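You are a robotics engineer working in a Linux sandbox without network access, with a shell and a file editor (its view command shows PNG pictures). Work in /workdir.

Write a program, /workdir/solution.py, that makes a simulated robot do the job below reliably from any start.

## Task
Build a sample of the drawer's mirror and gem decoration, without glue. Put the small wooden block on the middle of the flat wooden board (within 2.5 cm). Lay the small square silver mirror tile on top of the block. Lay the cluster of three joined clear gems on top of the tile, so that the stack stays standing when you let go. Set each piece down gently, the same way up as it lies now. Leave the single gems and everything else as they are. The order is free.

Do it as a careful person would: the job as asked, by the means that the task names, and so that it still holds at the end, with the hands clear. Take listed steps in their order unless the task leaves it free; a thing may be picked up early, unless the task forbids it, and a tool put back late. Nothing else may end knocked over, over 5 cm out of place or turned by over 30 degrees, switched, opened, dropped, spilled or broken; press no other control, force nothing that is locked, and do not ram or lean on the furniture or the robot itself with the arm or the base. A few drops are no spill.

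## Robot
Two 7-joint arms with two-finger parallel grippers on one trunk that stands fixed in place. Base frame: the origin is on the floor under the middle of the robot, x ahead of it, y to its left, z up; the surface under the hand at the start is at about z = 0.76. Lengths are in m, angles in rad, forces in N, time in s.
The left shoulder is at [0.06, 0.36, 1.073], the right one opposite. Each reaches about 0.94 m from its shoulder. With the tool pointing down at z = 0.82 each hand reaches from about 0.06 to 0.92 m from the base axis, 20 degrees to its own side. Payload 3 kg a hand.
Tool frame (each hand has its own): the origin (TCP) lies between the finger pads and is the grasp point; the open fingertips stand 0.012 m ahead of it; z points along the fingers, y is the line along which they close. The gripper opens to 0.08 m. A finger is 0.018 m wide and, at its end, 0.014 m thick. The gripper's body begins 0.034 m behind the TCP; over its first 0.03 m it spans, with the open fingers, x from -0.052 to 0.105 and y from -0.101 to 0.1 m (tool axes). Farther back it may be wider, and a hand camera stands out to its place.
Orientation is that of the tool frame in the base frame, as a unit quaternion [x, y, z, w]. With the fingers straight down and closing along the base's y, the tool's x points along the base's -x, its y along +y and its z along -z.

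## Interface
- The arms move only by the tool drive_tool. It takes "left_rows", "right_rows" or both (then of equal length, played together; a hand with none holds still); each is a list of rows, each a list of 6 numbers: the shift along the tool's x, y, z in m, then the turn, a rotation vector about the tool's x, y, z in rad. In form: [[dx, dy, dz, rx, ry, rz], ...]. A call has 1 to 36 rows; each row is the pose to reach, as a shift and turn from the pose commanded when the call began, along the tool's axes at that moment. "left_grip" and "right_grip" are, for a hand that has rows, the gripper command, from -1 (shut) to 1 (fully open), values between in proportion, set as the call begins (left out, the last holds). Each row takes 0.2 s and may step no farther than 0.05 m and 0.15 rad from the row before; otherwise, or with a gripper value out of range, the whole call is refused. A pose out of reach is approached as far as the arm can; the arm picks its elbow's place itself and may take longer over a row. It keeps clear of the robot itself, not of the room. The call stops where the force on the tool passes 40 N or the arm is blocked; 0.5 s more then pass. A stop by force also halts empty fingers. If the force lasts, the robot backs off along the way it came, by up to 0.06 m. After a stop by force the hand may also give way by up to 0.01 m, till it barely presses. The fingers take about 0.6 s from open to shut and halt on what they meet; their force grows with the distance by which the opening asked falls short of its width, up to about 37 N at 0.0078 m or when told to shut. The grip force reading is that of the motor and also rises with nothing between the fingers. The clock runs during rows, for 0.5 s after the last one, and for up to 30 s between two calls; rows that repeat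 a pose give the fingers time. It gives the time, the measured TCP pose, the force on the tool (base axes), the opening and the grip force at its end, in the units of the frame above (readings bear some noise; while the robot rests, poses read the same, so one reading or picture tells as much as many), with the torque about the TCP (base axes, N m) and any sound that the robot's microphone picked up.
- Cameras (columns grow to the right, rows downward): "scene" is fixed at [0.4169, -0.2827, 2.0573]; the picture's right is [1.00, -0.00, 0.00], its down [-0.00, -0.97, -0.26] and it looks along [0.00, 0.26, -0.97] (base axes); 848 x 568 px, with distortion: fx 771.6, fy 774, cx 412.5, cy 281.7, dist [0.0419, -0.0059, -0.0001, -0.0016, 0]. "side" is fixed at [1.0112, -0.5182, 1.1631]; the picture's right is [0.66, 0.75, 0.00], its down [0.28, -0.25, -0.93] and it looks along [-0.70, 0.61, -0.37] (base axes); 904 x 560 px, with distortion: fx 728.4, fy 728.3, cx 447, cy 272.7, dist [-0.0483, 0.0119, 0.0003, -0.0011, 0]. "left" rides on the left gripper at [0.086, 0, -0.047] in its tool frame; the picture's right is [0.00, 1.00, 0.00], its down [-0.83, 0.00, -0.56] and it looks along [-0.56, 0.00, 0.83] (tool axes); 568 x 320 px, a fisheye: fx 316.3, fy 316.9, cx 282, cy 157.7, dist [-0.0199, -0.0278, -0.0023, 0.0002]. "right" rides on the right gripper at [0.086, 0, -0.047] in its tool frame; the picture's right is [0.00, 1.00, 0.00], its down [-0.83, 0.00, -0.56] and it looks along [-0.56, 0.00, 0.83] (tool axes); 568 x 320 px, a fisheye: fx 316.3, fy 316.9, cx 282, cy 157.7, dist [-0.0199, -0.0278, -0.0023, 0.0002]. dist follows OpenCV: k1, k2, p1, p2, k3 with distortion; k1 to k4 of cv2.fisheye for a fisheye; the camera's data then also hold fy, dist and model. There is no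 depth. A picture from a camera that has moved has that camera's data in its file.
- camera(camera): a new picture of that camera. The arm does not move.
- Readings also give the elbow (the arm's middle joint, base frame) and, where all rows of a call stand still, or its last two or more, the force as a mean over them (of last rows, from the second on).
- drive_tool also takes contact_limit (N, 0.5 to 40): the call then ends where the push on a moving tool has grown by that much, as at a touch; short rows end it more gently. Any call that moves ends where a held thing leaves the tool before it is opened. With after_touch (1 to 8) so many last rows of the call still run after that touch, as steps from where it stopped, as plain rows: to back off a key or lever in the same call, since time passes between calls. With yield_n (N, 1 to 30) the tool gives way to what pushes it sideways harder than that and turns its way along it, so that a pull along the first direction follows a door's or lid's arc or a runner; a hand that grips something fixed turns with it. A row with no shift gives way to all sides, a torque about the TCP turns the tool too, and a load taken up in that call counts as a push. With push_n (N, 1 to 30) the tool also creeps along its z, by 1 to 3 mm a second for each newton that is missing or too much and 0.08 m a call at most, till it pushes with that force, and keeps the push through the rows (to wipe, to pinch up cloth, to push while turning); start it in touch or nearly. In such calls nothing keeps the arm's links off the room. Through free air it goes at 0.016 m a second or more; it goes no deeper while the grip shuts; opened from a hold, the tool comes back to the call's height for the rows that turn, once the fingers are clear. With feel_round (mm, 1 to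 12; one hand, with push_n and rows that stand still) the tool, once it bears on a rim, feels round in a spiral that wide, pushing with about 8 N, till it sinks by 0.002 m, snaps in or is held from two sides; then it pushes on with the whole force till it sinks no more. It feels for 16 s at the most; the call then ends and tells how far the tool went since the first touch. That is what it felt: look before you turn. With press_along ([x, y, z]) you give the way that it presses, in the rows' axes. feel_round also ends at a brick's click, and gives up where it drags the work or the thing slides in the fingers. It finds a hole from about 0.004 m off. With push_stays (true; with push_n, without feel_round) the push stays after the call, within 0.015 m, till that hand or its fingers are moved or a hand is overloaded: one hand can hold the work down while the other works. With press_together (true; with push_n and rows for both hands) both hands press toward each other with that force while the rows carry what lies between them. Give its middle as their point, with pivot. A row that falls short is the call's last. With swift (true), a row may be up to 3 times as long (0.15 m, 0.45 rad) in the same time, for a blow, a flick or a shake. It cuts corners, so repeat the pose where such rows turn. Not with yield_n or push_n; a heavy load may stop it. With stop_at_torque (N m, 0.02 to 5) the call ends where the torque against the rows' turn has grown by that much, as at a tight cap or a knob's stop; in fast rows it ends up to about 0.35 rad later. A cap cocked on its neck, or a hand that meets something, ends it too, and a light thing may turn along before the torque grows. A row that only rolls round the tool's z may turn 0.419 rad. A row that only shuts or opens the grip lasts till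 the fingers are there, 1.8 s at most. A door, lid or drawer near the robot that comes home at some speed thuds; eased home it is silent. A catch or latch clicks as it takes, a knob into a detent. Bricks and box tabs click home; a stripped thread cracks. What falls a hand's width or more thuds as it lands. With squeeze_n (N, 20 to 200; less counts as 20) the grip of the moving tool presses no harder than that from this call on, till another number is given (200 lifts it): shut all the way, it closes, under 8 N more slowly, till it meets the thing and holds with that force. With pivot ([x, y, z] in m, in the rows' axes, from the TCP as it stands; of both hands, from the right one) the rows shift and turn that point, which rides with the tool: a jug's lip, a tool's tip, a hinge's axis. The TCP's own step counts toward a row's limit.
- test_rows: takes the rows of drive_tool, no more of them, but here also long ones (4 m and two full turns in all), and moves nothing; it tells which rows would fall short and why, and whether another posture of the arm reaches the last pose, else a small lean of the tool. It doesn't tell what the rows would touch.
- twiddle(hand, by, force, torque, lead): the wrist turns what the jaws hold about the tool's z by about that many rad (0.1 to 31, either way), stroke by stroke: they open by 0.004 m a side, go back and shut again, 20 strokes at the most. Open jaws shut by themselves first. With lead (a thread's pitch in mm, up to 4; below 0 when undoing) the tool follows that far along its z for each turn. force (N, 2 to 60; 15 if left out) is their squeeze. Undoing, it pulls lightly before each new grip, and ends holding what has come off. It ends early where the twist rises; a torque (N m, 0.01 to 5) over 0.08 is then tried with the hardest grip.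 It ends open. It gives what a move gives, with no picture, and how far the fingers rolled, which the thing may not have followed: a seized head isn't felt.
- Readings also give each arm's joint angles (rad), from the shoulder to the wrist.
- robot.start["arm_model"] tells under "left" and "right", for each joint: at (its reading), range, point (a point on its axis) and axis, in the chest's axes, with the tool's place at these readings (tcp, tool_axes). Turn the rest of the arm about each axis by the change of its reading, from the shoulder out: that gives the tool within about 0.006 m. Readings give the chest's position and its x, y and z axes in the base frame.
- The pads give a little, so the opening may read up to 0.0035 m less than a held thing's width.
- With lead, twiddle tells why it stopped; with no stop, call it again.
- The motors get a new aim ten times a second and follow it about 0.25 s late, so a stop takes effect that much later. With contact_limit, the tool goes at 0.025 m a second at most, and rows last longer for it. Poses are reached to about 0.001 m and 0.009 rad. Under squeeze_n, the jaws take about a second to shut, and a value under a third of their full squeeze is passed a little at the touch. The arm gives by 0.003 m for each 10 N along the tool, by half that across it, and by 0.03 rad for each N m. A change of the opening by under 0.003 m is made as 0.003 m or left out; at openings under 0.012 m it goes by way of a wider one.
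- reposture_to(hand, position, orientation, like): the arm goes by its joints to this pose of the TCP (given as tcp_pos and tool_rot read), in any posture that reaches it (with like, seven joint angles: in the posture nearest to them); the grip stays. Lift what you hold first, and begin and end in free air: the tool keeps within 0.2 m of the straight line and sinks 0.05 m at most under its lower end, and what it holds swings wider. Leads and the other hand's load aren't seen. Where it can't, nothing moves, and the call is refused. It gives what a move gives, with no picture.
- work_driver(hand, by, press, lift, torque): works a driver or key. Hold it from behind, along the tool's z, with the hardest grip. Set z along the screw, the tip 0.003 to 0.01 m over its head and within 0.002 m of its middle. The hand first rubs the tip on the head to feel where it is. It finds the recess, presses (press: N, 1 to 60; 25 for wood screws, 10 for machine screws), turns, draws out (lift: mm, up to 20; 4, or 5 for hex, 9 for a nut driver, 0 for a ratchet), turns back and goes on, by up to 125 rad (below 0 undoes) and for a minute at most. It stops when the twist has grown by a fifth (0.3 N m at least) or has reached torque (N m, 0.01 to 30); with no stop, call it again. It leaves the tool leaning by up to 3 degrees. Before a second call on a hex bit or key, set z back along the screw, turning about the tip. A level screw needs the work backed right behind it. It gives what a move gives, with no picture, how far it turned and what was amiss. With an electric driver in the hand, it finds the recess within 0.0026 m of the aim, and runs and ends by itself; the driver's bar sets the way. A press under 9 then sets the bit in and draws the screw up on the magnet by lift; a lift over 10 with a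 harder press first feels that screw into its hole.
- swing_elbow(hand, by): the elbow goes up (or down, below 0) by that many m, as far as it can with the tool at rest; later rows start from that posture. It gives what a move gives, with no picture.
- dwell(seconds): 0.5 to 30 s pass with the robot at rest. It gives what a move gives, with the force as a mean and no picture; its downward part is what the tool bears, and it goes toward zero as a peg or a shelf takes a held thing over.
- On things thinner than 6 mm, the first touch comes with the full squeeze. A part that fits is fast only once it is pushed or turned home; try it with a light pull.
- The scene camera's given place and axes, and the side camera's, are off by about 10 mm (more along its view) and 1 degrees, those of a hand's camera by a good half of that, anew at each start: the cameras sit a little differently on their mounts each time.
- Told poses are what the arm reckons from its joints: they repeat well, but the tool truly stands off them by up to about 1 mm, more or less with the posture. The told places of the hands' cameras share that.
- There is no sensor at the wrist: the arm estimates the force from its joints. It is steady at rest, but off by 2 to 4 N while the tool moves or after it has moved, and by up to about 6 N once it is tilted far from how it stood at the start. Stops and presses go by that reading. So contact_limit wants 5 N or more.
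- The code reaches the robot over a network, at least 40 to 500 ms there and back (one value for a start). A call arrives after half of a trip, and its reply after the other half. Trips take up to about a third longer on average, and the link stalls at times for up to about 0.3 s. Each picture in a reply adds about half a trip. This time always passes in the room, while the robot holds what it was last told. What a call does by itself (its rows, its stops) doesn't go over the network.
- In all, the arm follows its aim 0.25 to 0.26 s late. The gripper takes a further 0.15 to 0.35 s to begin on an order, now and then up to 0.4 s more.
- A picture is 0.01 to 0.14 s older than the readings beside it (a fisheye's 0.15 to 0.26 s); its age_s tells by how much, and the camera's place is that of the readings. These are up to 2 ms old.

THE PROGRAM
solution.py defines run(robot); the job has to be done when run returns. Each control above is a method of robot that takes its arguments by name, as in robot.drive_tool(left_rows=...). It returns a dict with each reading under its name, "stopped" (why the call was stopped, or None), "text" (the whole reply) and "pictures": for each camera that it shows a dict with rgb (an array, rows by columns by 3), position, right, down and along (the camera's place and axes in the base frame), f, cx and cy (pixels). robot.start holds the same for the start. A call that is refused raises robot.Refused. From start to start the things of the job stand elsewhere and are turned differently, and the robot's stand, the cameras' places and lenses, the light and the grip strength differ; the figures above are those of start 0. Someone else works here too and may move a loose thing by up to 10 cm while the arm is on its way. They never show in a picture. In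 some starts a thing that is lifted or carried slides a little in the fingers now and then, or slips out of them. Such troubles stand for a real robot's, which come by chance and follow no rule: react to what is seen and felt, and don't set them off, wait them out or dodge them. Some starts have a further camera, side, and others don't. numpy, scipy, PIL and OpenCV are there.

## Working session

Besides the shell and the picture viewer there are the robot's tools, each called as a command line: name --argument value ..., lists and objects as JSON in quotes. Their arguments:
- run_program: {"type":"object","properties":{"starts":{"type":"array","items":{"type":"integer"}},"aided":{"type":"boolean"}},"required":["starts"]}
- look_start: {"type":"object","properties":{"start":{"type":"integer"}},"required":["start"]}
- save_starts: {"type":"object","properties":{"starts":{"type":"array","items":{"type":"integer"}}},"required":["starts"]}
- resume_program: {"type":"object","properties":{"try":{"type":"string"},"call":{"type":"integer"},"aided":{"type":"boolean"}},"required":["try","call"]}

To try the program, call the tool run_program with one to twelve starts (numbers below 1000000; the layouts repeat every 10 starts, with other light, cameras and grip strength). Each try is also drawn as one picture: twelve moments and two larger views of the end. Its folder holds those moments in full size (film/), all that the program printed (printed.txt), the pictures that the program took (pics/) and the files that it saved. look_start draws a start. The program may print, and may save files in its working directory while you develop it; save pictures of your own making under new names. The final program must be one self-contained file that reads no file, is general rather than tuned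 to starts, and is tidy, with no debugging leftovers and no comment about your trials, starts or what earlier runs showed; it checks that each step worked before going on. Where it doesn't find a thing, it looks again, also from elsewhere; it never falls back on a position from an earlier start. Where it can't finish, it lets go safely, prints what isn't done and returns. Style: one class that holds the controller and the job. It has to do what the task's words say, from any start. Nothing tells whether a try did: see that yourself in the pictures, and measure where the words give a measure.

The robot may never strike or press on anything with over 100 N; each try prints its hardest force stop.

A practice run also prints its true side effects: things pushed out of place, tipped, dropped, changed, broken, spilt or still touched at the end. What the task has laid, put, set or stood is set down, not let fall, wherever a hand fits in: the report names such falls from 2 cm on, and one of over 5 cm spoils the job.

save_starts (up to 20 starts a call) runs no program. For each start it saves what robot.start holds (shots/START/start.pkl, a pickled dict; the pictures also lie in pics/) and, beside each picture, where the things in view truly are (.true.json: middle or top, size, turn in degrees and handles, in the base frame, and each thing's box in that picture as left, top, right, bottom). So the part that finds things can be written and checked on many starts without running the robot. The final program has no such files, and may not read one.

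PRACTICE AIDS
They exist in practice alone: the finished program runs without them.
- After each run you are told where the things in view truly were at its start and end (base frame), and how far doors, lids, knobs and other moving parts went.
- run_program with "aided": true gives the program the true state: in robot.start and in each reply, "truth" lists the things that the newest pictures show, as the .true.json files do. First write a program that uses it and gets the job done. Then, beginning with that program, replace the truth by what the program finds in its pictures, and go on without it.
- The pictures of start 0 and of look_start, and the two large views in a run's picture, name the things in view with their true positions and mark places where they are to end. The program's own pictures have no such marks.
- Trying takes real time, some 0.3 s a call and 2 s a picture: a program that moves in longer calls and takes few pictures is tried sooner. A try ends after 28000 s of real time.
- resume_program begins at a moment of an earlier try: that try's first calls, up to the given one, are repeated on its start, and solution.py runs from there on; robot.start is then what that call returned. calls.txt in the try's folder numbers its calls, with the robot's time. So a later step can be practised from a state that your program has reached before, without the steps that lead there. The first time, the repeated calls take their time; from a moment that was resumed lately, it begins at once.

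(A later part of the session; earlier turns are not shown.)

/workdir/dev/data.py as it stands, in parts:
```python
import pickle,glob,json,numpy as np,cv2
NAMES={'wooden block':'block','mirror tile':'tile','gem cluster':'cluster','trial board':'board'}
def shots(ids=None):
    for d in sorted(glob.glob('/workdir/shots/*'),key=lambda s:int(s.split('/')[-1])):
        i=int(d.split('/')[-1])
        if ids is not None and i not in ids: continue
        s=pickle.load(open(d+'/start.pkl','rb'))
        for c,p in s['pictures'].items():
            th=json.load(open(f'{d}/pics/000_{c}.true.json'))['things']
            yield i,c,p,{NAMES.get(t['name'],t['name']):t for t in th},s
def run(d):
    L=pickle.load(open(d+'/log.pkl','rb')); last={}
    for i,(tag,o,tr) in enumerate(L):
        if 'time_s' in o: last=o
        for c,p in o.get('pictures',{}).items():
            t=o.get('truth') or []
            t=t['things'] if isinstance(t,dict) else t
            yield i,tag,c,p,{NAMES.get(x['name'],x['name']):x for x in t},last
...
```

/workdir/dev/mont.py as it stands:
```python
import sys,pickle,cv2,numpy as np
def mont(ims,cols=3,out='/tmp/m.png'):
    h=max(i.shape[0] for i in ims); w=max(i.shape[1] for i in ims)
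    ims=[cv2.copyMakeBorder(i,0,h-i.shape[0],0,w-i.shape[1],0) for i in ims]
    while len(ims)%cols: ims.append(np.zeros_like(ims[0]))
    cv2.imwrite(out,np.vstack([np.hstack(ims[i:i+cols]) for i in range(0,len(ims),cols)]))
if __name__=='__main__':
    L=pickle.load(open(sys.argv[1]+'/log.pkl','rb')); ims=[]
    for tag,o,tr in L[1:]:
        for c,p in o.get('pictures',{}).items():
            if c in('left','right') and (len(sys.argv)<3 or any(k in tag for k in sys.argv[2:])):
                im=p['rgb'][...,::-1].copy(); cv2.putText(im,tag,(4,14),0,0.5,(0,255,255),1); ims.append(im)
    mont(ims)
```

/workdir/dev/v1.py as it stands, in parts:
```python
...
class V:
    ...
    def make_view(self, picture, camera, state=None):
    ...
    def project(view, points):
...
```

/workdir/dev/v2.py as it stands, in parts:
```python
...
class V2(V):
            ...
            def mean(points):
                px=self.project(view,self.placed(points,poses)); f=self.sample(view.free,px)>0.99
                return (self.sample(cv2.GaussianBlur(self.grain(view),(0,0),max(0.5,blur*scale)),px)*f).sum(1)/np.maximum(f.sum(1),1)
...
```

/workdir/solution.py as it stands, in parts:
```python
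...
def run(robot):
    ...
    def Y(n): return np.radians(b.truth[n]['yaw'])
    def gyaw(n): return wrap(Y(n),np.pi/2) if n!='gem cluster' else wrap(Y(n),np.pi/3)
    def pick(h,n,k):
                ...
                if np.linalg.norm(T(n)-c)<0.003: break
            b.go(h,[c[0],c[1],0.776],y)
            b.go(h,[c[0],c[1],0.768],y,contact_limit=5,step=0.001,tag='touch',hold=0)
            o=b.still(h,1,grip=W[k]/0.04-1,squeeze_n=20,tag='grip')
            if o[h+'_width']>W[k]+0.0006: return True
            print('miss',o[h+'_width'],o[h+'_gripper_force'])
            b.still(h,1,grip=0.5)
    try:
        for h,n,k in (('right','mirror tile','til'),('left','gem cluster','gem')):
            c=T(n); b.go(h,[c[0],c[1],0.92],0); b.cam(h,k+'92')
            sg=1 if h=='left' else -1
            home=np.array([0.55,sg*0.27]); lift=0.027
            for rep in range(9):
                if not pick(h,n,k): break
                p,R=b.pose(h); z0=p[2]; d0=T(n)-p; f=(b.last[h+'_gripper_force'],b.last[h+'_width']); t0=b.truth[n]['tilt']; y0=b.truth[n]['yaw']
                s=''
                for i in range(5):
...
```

View /tmp/m.png

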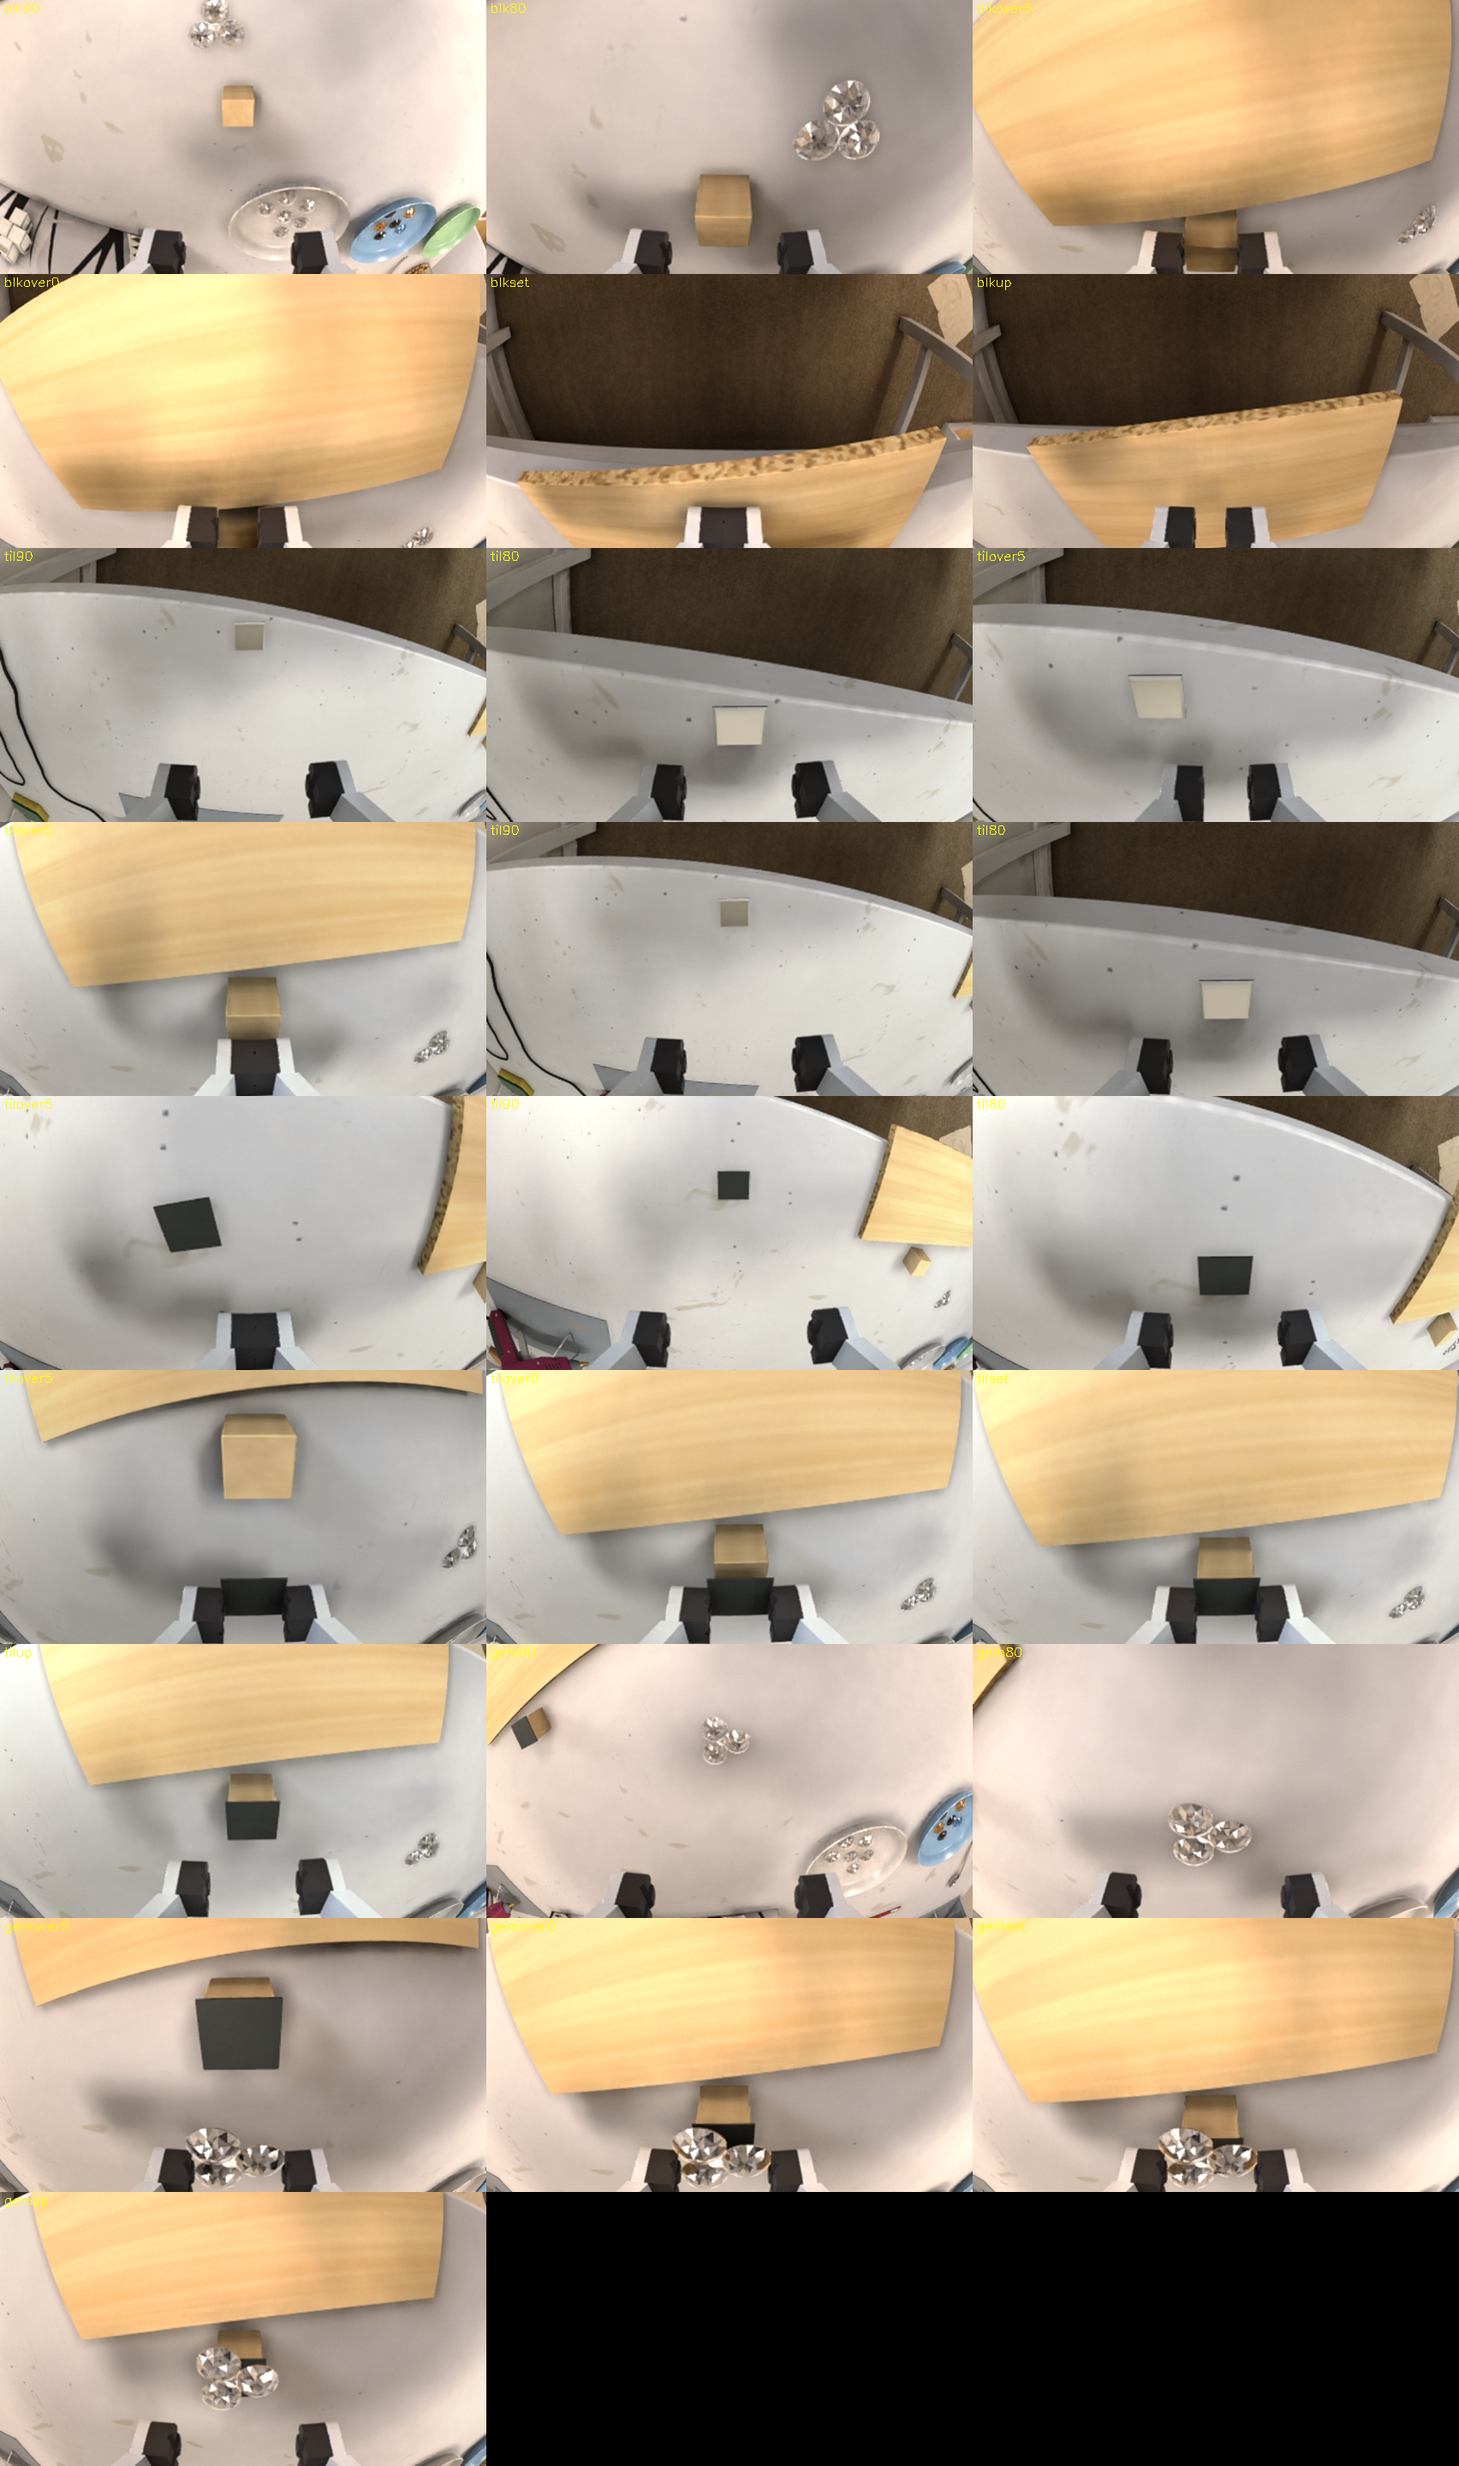

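View /workdir/start0/pics/000_scene.png

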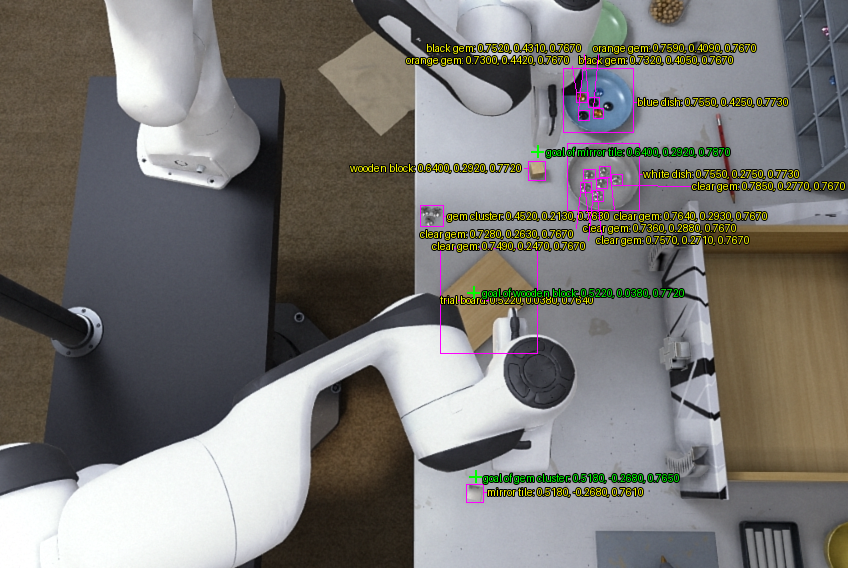

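```bash
cd /workdir; cat > dev/t5.py <<'E'
import sys; sys.path.insert(0,'dev')
from data import *; from v2 import *; from mont import mont
np.set_printoptions(precision=3,suppress=True,linewidth=200)
L={}
for i,c,p,t,s in shots():
    L.setdefault(i%10,{}).update(t)
for k,t in sorted(L.items()):
    g=lambda n:(t[n]['centre'][:2],t[n]['yaw']) if n in t else None
    print(k,'board',g('board'),'blk',g('block'),'til',g('tile'),'clu',g('cluster'),'drawer',g('trimmed drawer'))
tops={}
for t in L.values():
    for n,x in t.items(): tops[n]=(x.get('size'),x.get('foot_top_z',x.get('top_z')),x['centre'])
for n,x in tops.items(): print(n,x)
M=pickle.load(open('dev/mounts.pkl','rb')); v=V2(); ims=[]
for d in sorted(glob.glob('runs/003*')):
    v.mount={h:M[d,h] for h in('left','right')}
    for i,tag,c,p,t,l in run(d):
        if tag=='cal3':
            w=v.make_view(p,c,l); R=Rotation.from_quat(l[c+'_tool_rot']).as_matrix(); tcp=np.array(l[c+'_tcp_pos']); W=l[c+'_width']
            im=cv2.resize(p['rgb'][...,::-1],None,fx=4,fy=4,interpolation=cv2.INTER_CUBIC)
            for s in(-1,1):
                pts=np.array([(0.009,s*(W/2+0.014),0.012),(0.009,s*W/2,0.012),(-0.009,s*W/2,0.012),(-0.009,s*W/2,-0.006),(0.009,s*W/2,-0.006),(0.009,s*W/2,0.012)])
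                px=v.project(w,tcp+pts@R.T); cv2.polylines(im,[np.round((px+0.5)*4-0.5).astype(np.int32)],False,(0,255,0),1)
            ims.append(np.hstack([im[940:,350:800],im[940:,1450:1900]]))
mont(ims,2)
E
python dev/t5.py
```

```text
0 board ([0.522, 0.038], -137.0) blk ([0.64, 0.292], 8.0) til ([0.518, -0.268], 168.0) clu ([0.452, 0.213], 113.0) drawer None
1 board ([0.605, 0.137], -6.0) blk ([0.539, 0.427], 133.0) til ([0.493, -0.065], -163.0) clu ([0.608, 0.257], -7.0) drawer None
2 board ([0.673, 0.028], 162.0) blk ([0.584, 0.368], -97.0) til ([0.657, -0.335], 90.0) clu ([0.748, 0.151], 76.0) drawer None
3 board ([0.493, -0.04], -73.0) blk ([0.636, 0.14], -166.0) til ([0.44, -0.484], -79.0) clu ([0.586, 0.114], 166.0) drawer None
4 board ([0.616, -0.062], -51.0) blk ([0.661, 0.171], -172.0) til ([0.701, -0.425], -85.0) clu ([0.684, 0.273], 104.0) drawer None
5 board ([0.528, -0.058], -86.0) blk ([0.438, 0.034], 166.0) til ([0.434, -0.253], 42.0) clu ([0.475, 0.146], 168.0) drawer None
6 board ([0.66, 0.05], 14.0) blk ([0.562, 0.497], -118.0) til ([0.496, -0.22], 26.0) clu ([0.504, 0.289], -173.0) drawer ([1.007, 0.0], -90.0)
7 board ([0.579, -0.064], -132.0) blk ([0.58, 0.473], -15.0) til ([0.468, -0.327], -69.0) clu ([0.49, 0.17], -37.0) drawer None
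8 board ([0.445, -0.16], 129.0) blk ([0.319, 0.321], -165.0) til ([0.378, -0.315], 59.0) clu ([0.456, 0.261], -35.0) drawer ([0.857, -0.1], -90.0)
9 board ([0.571, -0.059], 116.0) blk ([0.44, 0.295], -107.0) til ([0.503, -0.212], -133.0) clu ([0.591, 0.187], 100.0) drawer None
block ([0.022, 0.022, 0.024], [0.76, 0.784], [0.44, 0.295, 0.772])
board ([0.2, 0.11, 0.009], [0.76, 0.769], [0.571, -0.059, 0.764])
tile ([0.024, 0.024, 0.002], [0.76, 0.762], [0.503, -0.212, 0.761])
cluster ([0.04, 0.038, 0.006], [0.76, 0.766], [0.591, 0.187, 0.763])
clear gem ([0.02, 0.02, 0.006], [0.764, 0.769], [0.785, 0.277, 0.767])
white dish ([0.128, 0.125, 0.025], [0.76, 0.785], [0.755, 0.275, 0.773])
black gem ([0.02, 0.02, 0.006], [0.764, 0.769], [0.752, 0.431, 0.767])
orange gem ([0.02, 0.02, 0.006], [0.764, 0.769], [0.759, 0.409, 0.767])
blue dish ([0.128, 0.125, 0.025], [0.76, 0.785], [0.755, 0.425, 0.773])
glue gun switch (None, None, [0.805, -0.452, 0.887])
glue stick ([0.011, 0.011, 0.1], [0.859, 0.927], [0.805, -0.452, 0.893])
hot glue gun ([0.238, 0.074, 0.142], [0.761, 0.903], [0.805, -0.428, 0.832])
blue gem ([0.02, 0.02, 0.006], [0.764, 0.769], [0.613, 0.402, 0.767])
glue gun trigger (None, None, [0.805, -0.43, 0.808])
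silicone mat ([0.25, 0.19, 0.002], [0.76, 0.762], [0.805, -0.4, 0.761])
trimmed drawer ([0.45, 0.367, 0.161], [0.76, 0.921], [0.857, -0.1, 0.841])
```

View /tmp/m.png

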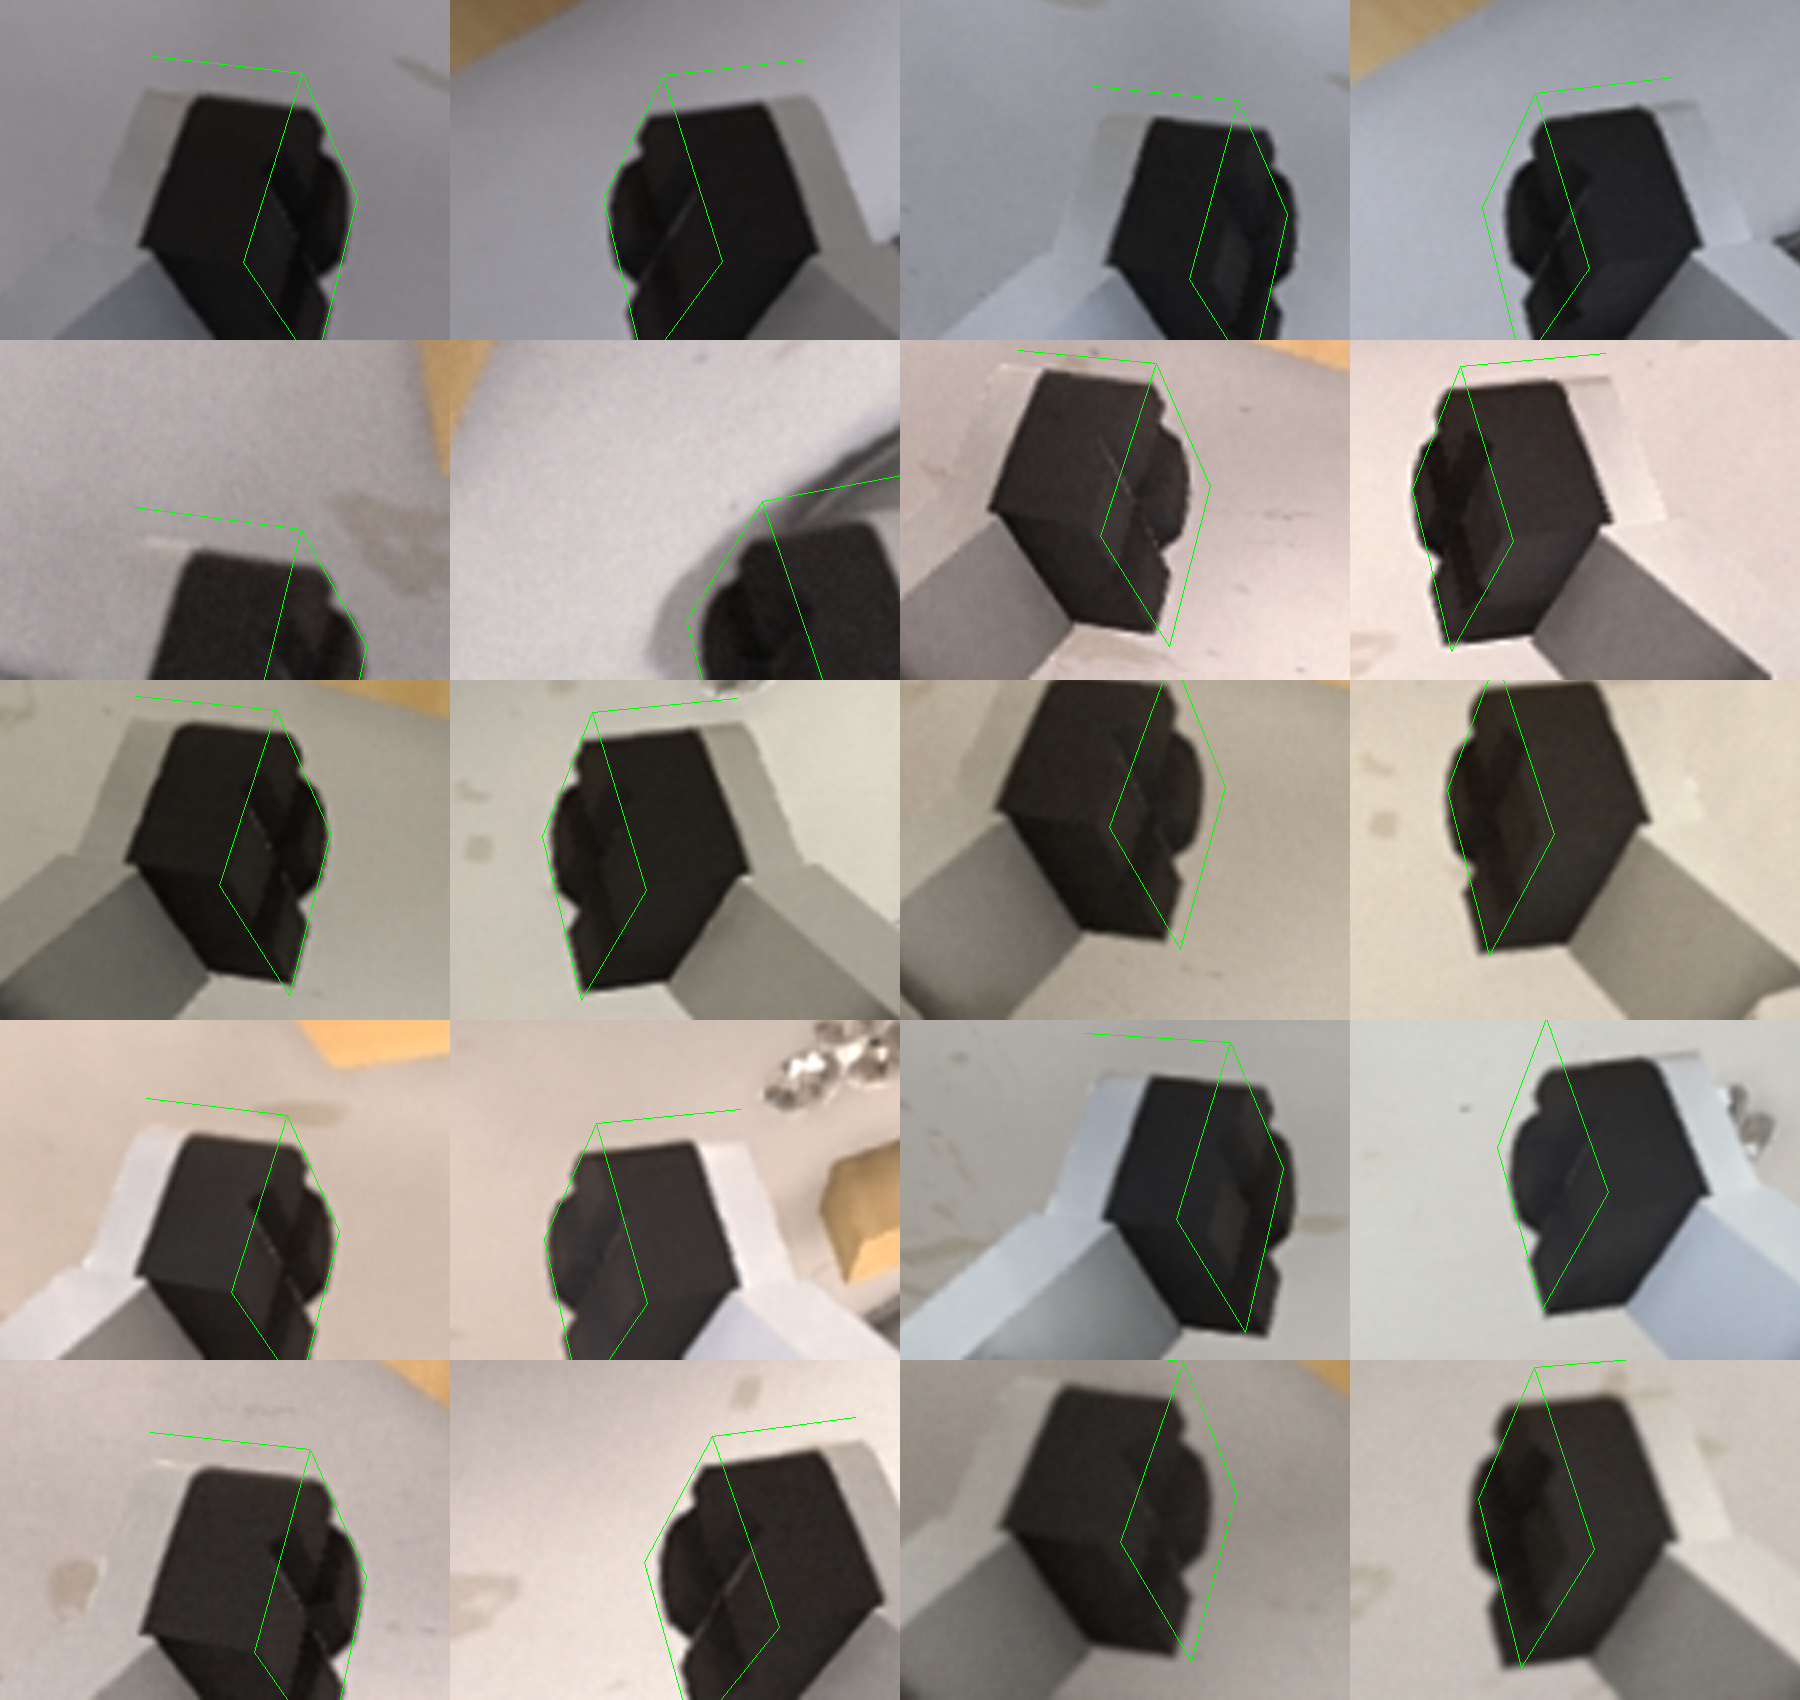

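```bash
cd /workdir; python - <<'E'
import pickle
L=pickle.load(open('runs/005_start3/log.pkl','rb'))
for tag,o,tr in L[3:26]:
    if 'time_s' in o: print(tag,o['time_s'],o['right_tcp_pos'],o['right_ft_force'],o['right_width'],o['right_gripper_force'],o['stopped'])
print([o['text'] for tag,o,tr in L if tag=='touch'][0][:900])
L=pickle.load(open('runs/003_start2/log.pkl','rb'))
for tag,o,tr in L:
    h='right' if tag.startswith('til') else 'left'
    if 'time_s' in o and any(k in tag for k in('set','over0','up','open')): print(tag,o['time_s'],o[h+'_tcp_pos'],o[h+'_ft_force'],o[h+'_width'],o[h+'_gripper_force'],o['stopped'])
E
python - <<'E'
import sys; sys.path.insert(0,'/workdir/dev')
from data import *; from mont import mont
ims=[]
for d in sorted(glob.glob('/workdir/runs/003*')):
    seen=set()
    for i,tag,c,p,t,l in run(d):
        if tag[3:] in('lift',) and tag not in seen:
            seen.add(tag); im=p['rgb'][170:,170:400,::-1]; im=cv2.resize(im,None,fx=2,fy=2); cv2.putText(im,d[-1]+tag,(4,14),0,0.5,(0,255,255),1); ims.append(im)
mont(ims,3)
E
```

```text
til 4.0 [0.4409, -0.484, 0.7999] [-0.1, 0.1, 0.3] 0.0401 0.0 None
til 5.4 [0.4628, -0.5439, 0.7995] [1.1, 2.0, -0.1] 0.0401 0.1 None
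 6.7 [0.4626, -0.542, 0.7765] [-0.5, 1.2, -0.7] 0.0401 0.0 None
touch 8.8 [0.463, -0.5432, 0.7721] [0.1, 1.3, 0.1] 0.0401 0.1 stopped in row 7 (right hand): the force on the tool changed by as much as was asked; the commanded pose now lies on the row's line, as far along as the tool got
grip 10.5 [0.463, -0.5431, 0.7722] [-0.3, 0.7, 0.0] 0.0236 18.4 None
carry 11.8 [0.4633, -0.543, 0.7989] [-0.7, -0.1, -1.7] 0.0236 18.7 None
carry 15.3 [0.5494, -0.3494, 0.7988] [-0.9, 0.2, -1.1] 0.0236 18.9 None
carry 17.0 [0.5508, -0.2699, 0.799] [-0.5, 0.8, -0.3] 0.0236 19.2 None
carry 18.9 [0.55, -0.35, 0.7992] [-1.0, 1.5, -1.2] 0.0236 18.5 None
carry 20.5 [0.5496, -0.2701, 0.7996] [-0.1, -0.7, -0.7] 0.0236 18.7 None
set 21.8 [0.5495, -0.2707, 0.7751] [-0.6, 1.6, 0.0] 0.0236 18.7 None
set 23.6 [0.5502, -0.2695, 0.7722] [0.1, 0.4, -0.3] 0.0236 18.9 stopped in row 5 (right hand): the force on the tool changed by as much as was asked; the commanded pose now lies on the row's line, as far along as the tool got
 24.9 [0.5503, -0.2696, 0.7723] [0.1, 0.0, 0.1] 0.0536 0.2 None
til 26.5 [0.5506, -0.2706, 0.7999] [-0.7, 0.8, -0.7] 0.0414 0.1 None
 27.9 [0.5507, -0.2698, 0.7759] [-1.3, 0.6, -1.0] 0.0414 0.1 None
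touch 29.9 [0.5507, -0.2698, 0.7723] [-0.7, 0.6, -0.4] 0.0414 0.0 stopped in row 7 (right hand): the force on the tool changed by as much as was asked; the commanded pose now lies on the row's line, as far along as the tool got
grip 31.6 [0.5507, -0.2697, 0.7722] [-0.8, 0.3, -0.6] 0.0236 18.3 None
carry 32.9 [0.5516, -0.2695, 0.7985] [0.2, 0.4, -1.4] 0.0236 18.4 None
carry 34.7 [0.5496, -0.3498, 0.8] [0.2, 1.3, -1.2] 0.0236 18.6 None
carry 36.4 [0.5505, -0.2706, 0.7991] [-0.5, 0.9, -1.7] 0.0236 18.8 None
time_s: 8.8
left_tcp_pos: [0.6251, 0.1283, 0.9704]
left_tool_rot: [0.0, 1.0, 0.0, 0.0]
left_ft_force: [-1.1, 0.8, 1.6]
left_torque: [0.01, -0.25, 0.04]
left_width: 0.08
left_gripper_force: 0.1
left_joint angles: [0.309, 0.297, 0.086, 1.946, -0.031, 0.901, 0.41]
left_elbow: [0.221, 0.3011, 1.351]
right_tcp_pos: [0.463, -0.5432, 0.7721]
right_tool_rot: [-0.175, 0.985, 0.001, 0.002]
right_ft_force: [0.1, 1.3, 0.1]
right_torque: [-0.12, -0.07, 0.09]
right_width: 0.0401
right_gripper_force: 0.1
right_joint angles: [-0.326, 0.377, -0.073, 2.553, 0.15, 0.213, -0.892]
right_elbow: [0.2411, -0.427, 1.3367]
right joints allow a turn about the tool's z of: [3.665, -3.665]
chest position: [0.0002, 0.0, 1.0732]
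chest axes: [[1.0, 0.0, 0.0], [0.0, 1.0, 0.0], [0.0, 0.0, 1.0]]
stopped in row 7 (right hand): the force on the tool changed by as much as was asked; the commanded pose now lies on the row's l
set 54.4 [0.6724, 0.027, 0.786] [0.2, 0.2, 1.5] 0.0219 17.4 stopped in row 11 (left hand): the force on the tool changed by as much as was asked; the commanded pose now lies on the row's line, as far along as the tool got
open 56.4 [0.6724, 0.027, 0.786] [0.1, 0.1, 1.2] 0.0339 0.1 None
set 109.0 [0.3018, 0.5503, 1.0529] [-0.5, -1.9, 0.9] 0.0801 0.1 stopped in row 12 (right hand): the force on the tool changed by as much as was asked; the commanded pose now lies on the row's line, as far along as the tool got
open 110.8 [0.3019, 0.5503, 1.0529] [-0.5, -1.9, 0.9] 0.0801 0.1 None
set 163.9 [0.6748, 0.0268, 0.808] [-0.1, -2.1, 1.8] 0.036 16.6 stopped in row 12 (left hand): the force on the tool changed by as much as was asked; the commanded pose now lies on the row's line, as far along as the tool got
open 165.9 [0.6748, 0.0268, 0.8079] [-0.1, -2.2, 1.6] 0.048 0.1 None
```

View /tmp/m.png

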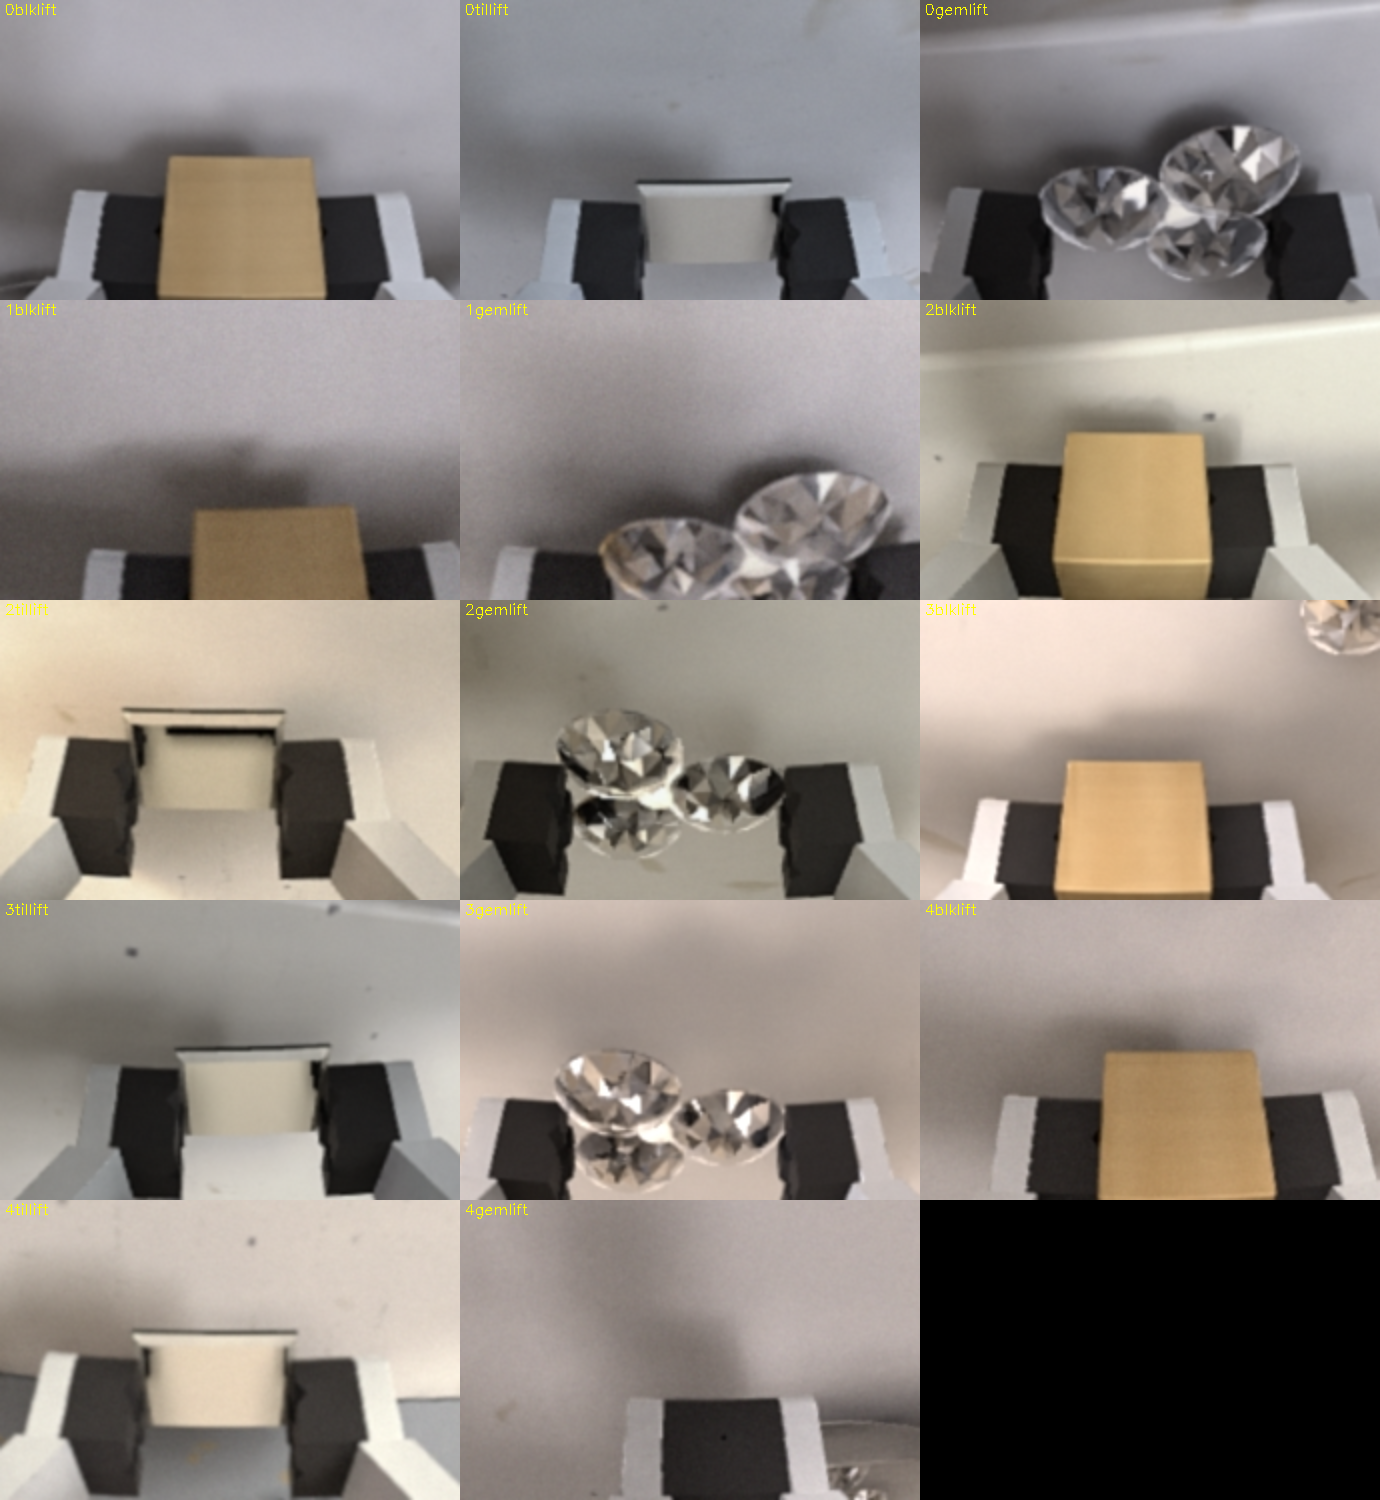

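```bash
cd /workdir; cat > dev/main.py <<'E'
"""Stack a wooden block, a mirror tile and a gem cluster on the middle of a wooden board.

The pose of a piece is [x, y, height of its underside, yaw] in the base frame; that of the
board is [x, y, yaw]. A step that fails raises RuntimeError, and the job goes on from what
the cameras show next.
"""

from collections import Counter
from types import SimpleNamespace

import cv2
import numpy as np
from scipy.optimize import least_squares
from scipy.spatial.transform import Rotation

# The things of the job.
TABLE = 0.76
BOARD_HALF = np.array([0.100, 0.055])
BOARD_TOP = TABLE + 0.009
PIECES = ("block", "tile", "cluster")
HEIGHT = {"block": 0.024, "tile": 0.002, "cluster": 0.006}
WIDTH = {"block": 0.022, "tile": 0.024, "cluster": 0.036}
SYMMETRY = {"block": np.pi / 2, "tile": np.pi / 2, "cluster": 2 * np.pi / 3}
GEM_RADIUS, GEM_OFFSET = 0.010, 0.0118
GEM_ANGLES = np.arange(3) * 2 * np.pi / 3

# Where they are to end.
GOAL_LEVEL = {"block": BOARD_TOP, "tile": BOARD_TOP + 0.024, "cluster": BOARD_TOP + 0.026}
TOLERANCE = {"block": 0.012, "tile": 0.006, "cluster": 0.006}

# The robot.
SIDE = {"left": 1, "right": -1}
POINT_DOWN = Rotation.from_quat([0, 1, 0, 0])
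FINGERTIP = 0.012
FULL_OPENING = 0.08
GRASP_HEIGHT = {"block": 0.012, "tile": 0.0, "cluster": 0.0}
SAFE_Z = 0.97
CARRY_LEVEL = TABLE + 0.016
WORK_CENTRE, WORK_REACH = np.array([0.56, 0.0]), np.array([0.32, 0.62])

GOOD_MATCH = 0.48
MAX_ROUNDS = 30


class SampleBuilder:
    """Controller and job."""

    def __init__(self, robot):
        self.robot = robot
        self.readings = robot.start
        self.hand = "left"
        self.yaw = 0.0
        self.asked_opening = FULL_OPENING
        self.mounts = {}
        self.neutral = {}
        self.outlines = {piece: self.outline(piece) for piece in PIECES}
        self.scene = None
        self.board = None
        self.where = {}
        self.built = 0
        self.held = None
        self.blocked_grasps = []
        self.failures = Counter()

    # ---------------------------------------------------------------- geometry

    @staticmethod
    def wrap(angle, period):
        return (angle + period / 2) % period - period / 2

    @staticmethod
    def heading(angle):
        return np.stack([np.cos(angle), np.sin(angle)], -1)

    @staticmethod
    def turned(vectors, angle):
        cos, sin = np.cos(angle), np.sin(angle)
        return np.asarray(vectors) @ np.array([[cos, sin], [-sin, cos]])

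    @staticmethod
    def placed(points, poses):
        """The model's points at each of the poses."""
        cos, sin = np.cos(poses[:, 3]), np.sin(poses[:, 3])
        one, nil = np.ones_like(cos), np.zeros_like(cos)
        turns = np.array([[cos, sin, nil], [-sin, cos, nil], [nil, nil, one]]).transpose(2, 0, 1)
        moved = points.reshape(-1, 3) @ turns + poses[:, None, :3]
        return moved.reshape(len(poses), *points.shape)

    def gem_rings(self, radius, z, span):
        """Points on the outer arc of each of the cluster's three gems."""
        arcs = self.heading(GEM_ANGLES[:, None] + np.linspace(-span, span, 9))
        xy = GEM_OFFSET * self.heading(GEM_ANGLES)[:, None] + radius * arcs
        return np.dstack([xy, np.full(xy.shape[:2], z)])

    def outline(self, piece):
        """A piece's edges as (start, end, normal, normal); one shows if either face does."""
        up = np.array([0, 0, 1.0])
        if piece == "cluster":
            rings = self.gem_rings(GEM_RADIUS, 0.001, 2.1)
            return np.array([(a, b, up, up) for ring in rings for a, b in zip(ring, ring[1:])])
        edges = []
        for out in np.array([(1.0, 0, 0), (0, 1, 0), (-1, 0, 0), (0, -1, 0)]):
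            along = np.cross(up, out)
            if piece == "block":
                rims = ((0.011, HEIGHT[piece], up), (0.011, 0.0, out))
                corner = 0.011 * (out + along)
                edges.append((corner + 0.002 * up, corner + 0.022 * up, out, along))
            else:
                rims = ((0.012, 0.001, up), (0.0106, HEIGHT[piece], up))
            for half, z, normal in rims:
                middle = half * out + z * up
                edges += [(middle, middle + s * half * along, normal, normal) for s in (-0.9, 0.9)]
        return np.array(edges)

    def rim_points(self, piece, pose):
        return self.placed(self.outlines[piece][:, :2], pose[None]).reshape(-1, 3)

    def outside_board(self, xy):
        """Distance from the board's rim, below zero on the board."""
        return (abs(self.turned(xy - self.board[:2], -self.board[2])) - BOARD_HALF).max(-1)

    def outside_piece(self, piece, xy):
        pose = self.where[piece]
        local = self.turned(xy - pose[:2], -pose[3])
        if piece != "cluster":
            return abs(local).max(-1) - WIDTH[piece] / 2
        gems = GEM_OFFSET * self.heading(GEM_ANGLES)
        return np.linalg.norm(local[..., None, :] - gems, axis=-1).min(-1) - GEM_RADIUS

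    def clearance(self, xy, level, piece):
        """Least distance from the points to the board and other pieces that rise above level."""
        gaps = [self.outside_piece(other, xy).min() for other, pose in self.where.items()
                if other != piece and pose[2] + HEIGHT[other] > level + 0.001]
        if level < BOARD_TOP - 0.001:
            gaps.append(self.outside_board(xy).min())
        return min(gaps, default=1.0)

    def stack_middle(self):
        """Where the next piece belongs."""
        if not self.built:
            return self.board[:2]
        return np.mean([self.where[piece][:2] for piece in PIECES[:self.built]], axis=0)

    def shift_stack(self, shift):
        for piece in PIECES[:self.built]:
            self.where[piece][:2] += shift

    # ---------------------------------------------------------------- arms

    def reading(self, name):
        return np.array(self.readings[f"{self.hand}_{name}"])

    @property
    def position(self):
        return self.reading("tcp_pos")

    def send(self, rows, **options):
        """Play rows with the working hand; tells why they stopped early, if they did."""
        options[f"{self.hand}_rows"] = np.asarray(rows, float).tolist()
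        self.readings = self.robot.drive_tool(**options)
        return self.readings["stopped"]

    def drive(self, target, yaw=None, step=0.04, settle=1, **options):
        """Go straight to target with the fingers pointing down."""
        if yaw is not None:
            self.yaw = yaw
        to_tool = Rotation.from_quat(self.reading("tool_rot")).inv()
        shift = to_tool.apply(np.asarray(target) - self.position)
        turn = (to_tool * Rotation.from_euler("z", self.yaw) * POINT_DOWN).as_rotvec()
        count = np.ceil(max(np.linalg.norm(shift) / step, np.linalg.norm(turn) / 0.12, 1))
        count = min(count, 36 - settle)
        shares = np.minimum(np.arange(1, count + settle + 1) / count, 1)
        return self.send(shares[:, None] * np.r_[shift, turn], **options)

    def move(self, target, yaw=None, **options):
        """Like drive, but the hand has to get there."""
        for _ in range(2):
            stopped = self.drive(target, yaw, **options)
            if stopped:
                raise RuntimeError(f"the {self.hand} hand was stopped on its way")
            if np.linalg.norm(target - self.position) < 0.004:
                return
        raise RuntimeError(f"the {self.hand} hand does not reach {np.round(target, 2)}")

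    def travel(self, xy, z, yaw=0.0):
        """Take the empty hand somewhere: up first, across, and down ready to stop at a touch."""
        here = self.position
        near = np.linalg.norm(xy - here[:2]) < 0.08
        cruise = max(z, here[2] if near else SAFE_Z)
        if cruise > here[2] + 0.005:
            self.move(np.r_[here[:2], cruise], settle=0)
        if abs(yaw - self.yaw) > 2.5:
            self.move(self.position, 0.0, settle=0)
        if np.linalg.norm(xy - here[:2]) > 0.003 or abs(yaw - self.yaw) > 0.02:
            self.move(np.r_[xy, cruise], yaw)
        if cruise > z + 0.002:
            self.move(np.r_[xy, z], yaw, step=0.01, contact_limit=12)

    def feel_down(self, expected):
        """Sink till the tool bears on something; the height of that, or None if it does not."""
        xy, touch = self.position[:2], None
        for _ in range(6):
            far = self.position[2] > expected + 0.006
            goal = expected + 0.003 if far else expected - 0.005
            if self.drive(np.r_[xy, goal], step=0.003 if far else 0.0005, settle=0, contact_limit=5):
                z = self.position[2]
                if z < expected + 0.0012 or (touch is not None and touch - z < 0.0006):
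                    return z
                touch = z
            elif not far:
                break
        return None

    def set_opening(self, opening):
        self.asked_opening = min(opening, FULL_OPENING)
        grip = {f"{self.hand}_grip": float(2 * self.asked_opening / FULL_OPENING - 1)}
        self.send(np.zeros((1, 6)), squeeze_n=20, **grip)

    def open_fully(self):
        if self.asked_opening < FULL_OPENING:
            self.set_opening(FULL_OPENING)

    def gripping(self):
        return (self.reading("width") > self.asked_opening + 0.0005
                and self.reading("gripper_force") > 2)

    def park(self):
        self.travel(np.array([0.30, 0.55 * SIDE[self.hand]]), 1.05)
        self.open_fully()

    def choose_hand(self, *places):
        """Work on with the hand that reaches these places best; the other one stays parked."""
        stretch = {hand: max(np.linalg.norm(xy - [0.06, 0.36 * side]) for xy in places)
                   for hand, side in SIDE.items()}
        across = max(-SIDE[self.hand] * xy[1] for xy in places)
        best = min(stretch, key=stretch.get)
        if best != self.hand and (stretch[self.hand] > 0.74 or across > 0.2):
            self.park()
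            self.hand = best

    # ---------------------------------------------------------------- pictures

    def look(self, camera=None):
        """Take a picture, by default with the working hand, and prepare it for measuring."""
        camera = camera or self.hand
        picture = self.robot.camera(camera=camera)["pictures"][camera]
        rgb = picture["rgb"].astype(np.float32)
        red, green, blue = np.moveaxis(np.log(rgb + 16), 2, 0)
        light, warm = (red + green + blue) / 3, red - blue
        bright = light > np.percentile(light, 60)
        neutral = np.percentile(warm[bright], 15)
        if camera == "scene" or self.position[2] > SAFE_Z - 0.02:
            self.neutral[camera] = neutral
        neutral = min(neutral, self.neutral.get(camera, neutral) + 0.05)
        view = SimpleNamespace(
            camera=camera, lens=picture, slopes={}, yellow=rgb[..., 0] - rgb[..., 2],
            colour=np.dstack([light - np.median(light[bright]), warm - neutral,
                              green - (red + blue) / 2]),
            free=np.pad(np.ones_like(light[2:-2, 2:-2]), 2))
        view.grain = np.clip(np.hypot(*self.slopes(view, 0.7))[..., 0] / 0.2, 0, 1)
        self.remount(view, self.mounts.get(camera, np.zeros(6)))
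        if camera == self.hand:
            self.mask_fingers(view)
        return view

    def look_from(self, xy, z, yaw=0.0):
        self.travel(xy, z, yaw)
        if z > TABLE + 0.07:
            self.open_fully()
        return self.look()

    def mask_fingers(self, view):
        tool = Rotation.from_quat(self.reading("tool_rot"))
        margin = 0.001 if view.camera in self.mounts else 0.006
        profile = ((-margin, 0.011 + margin), (0.014 + margin, 0.011 + margin),
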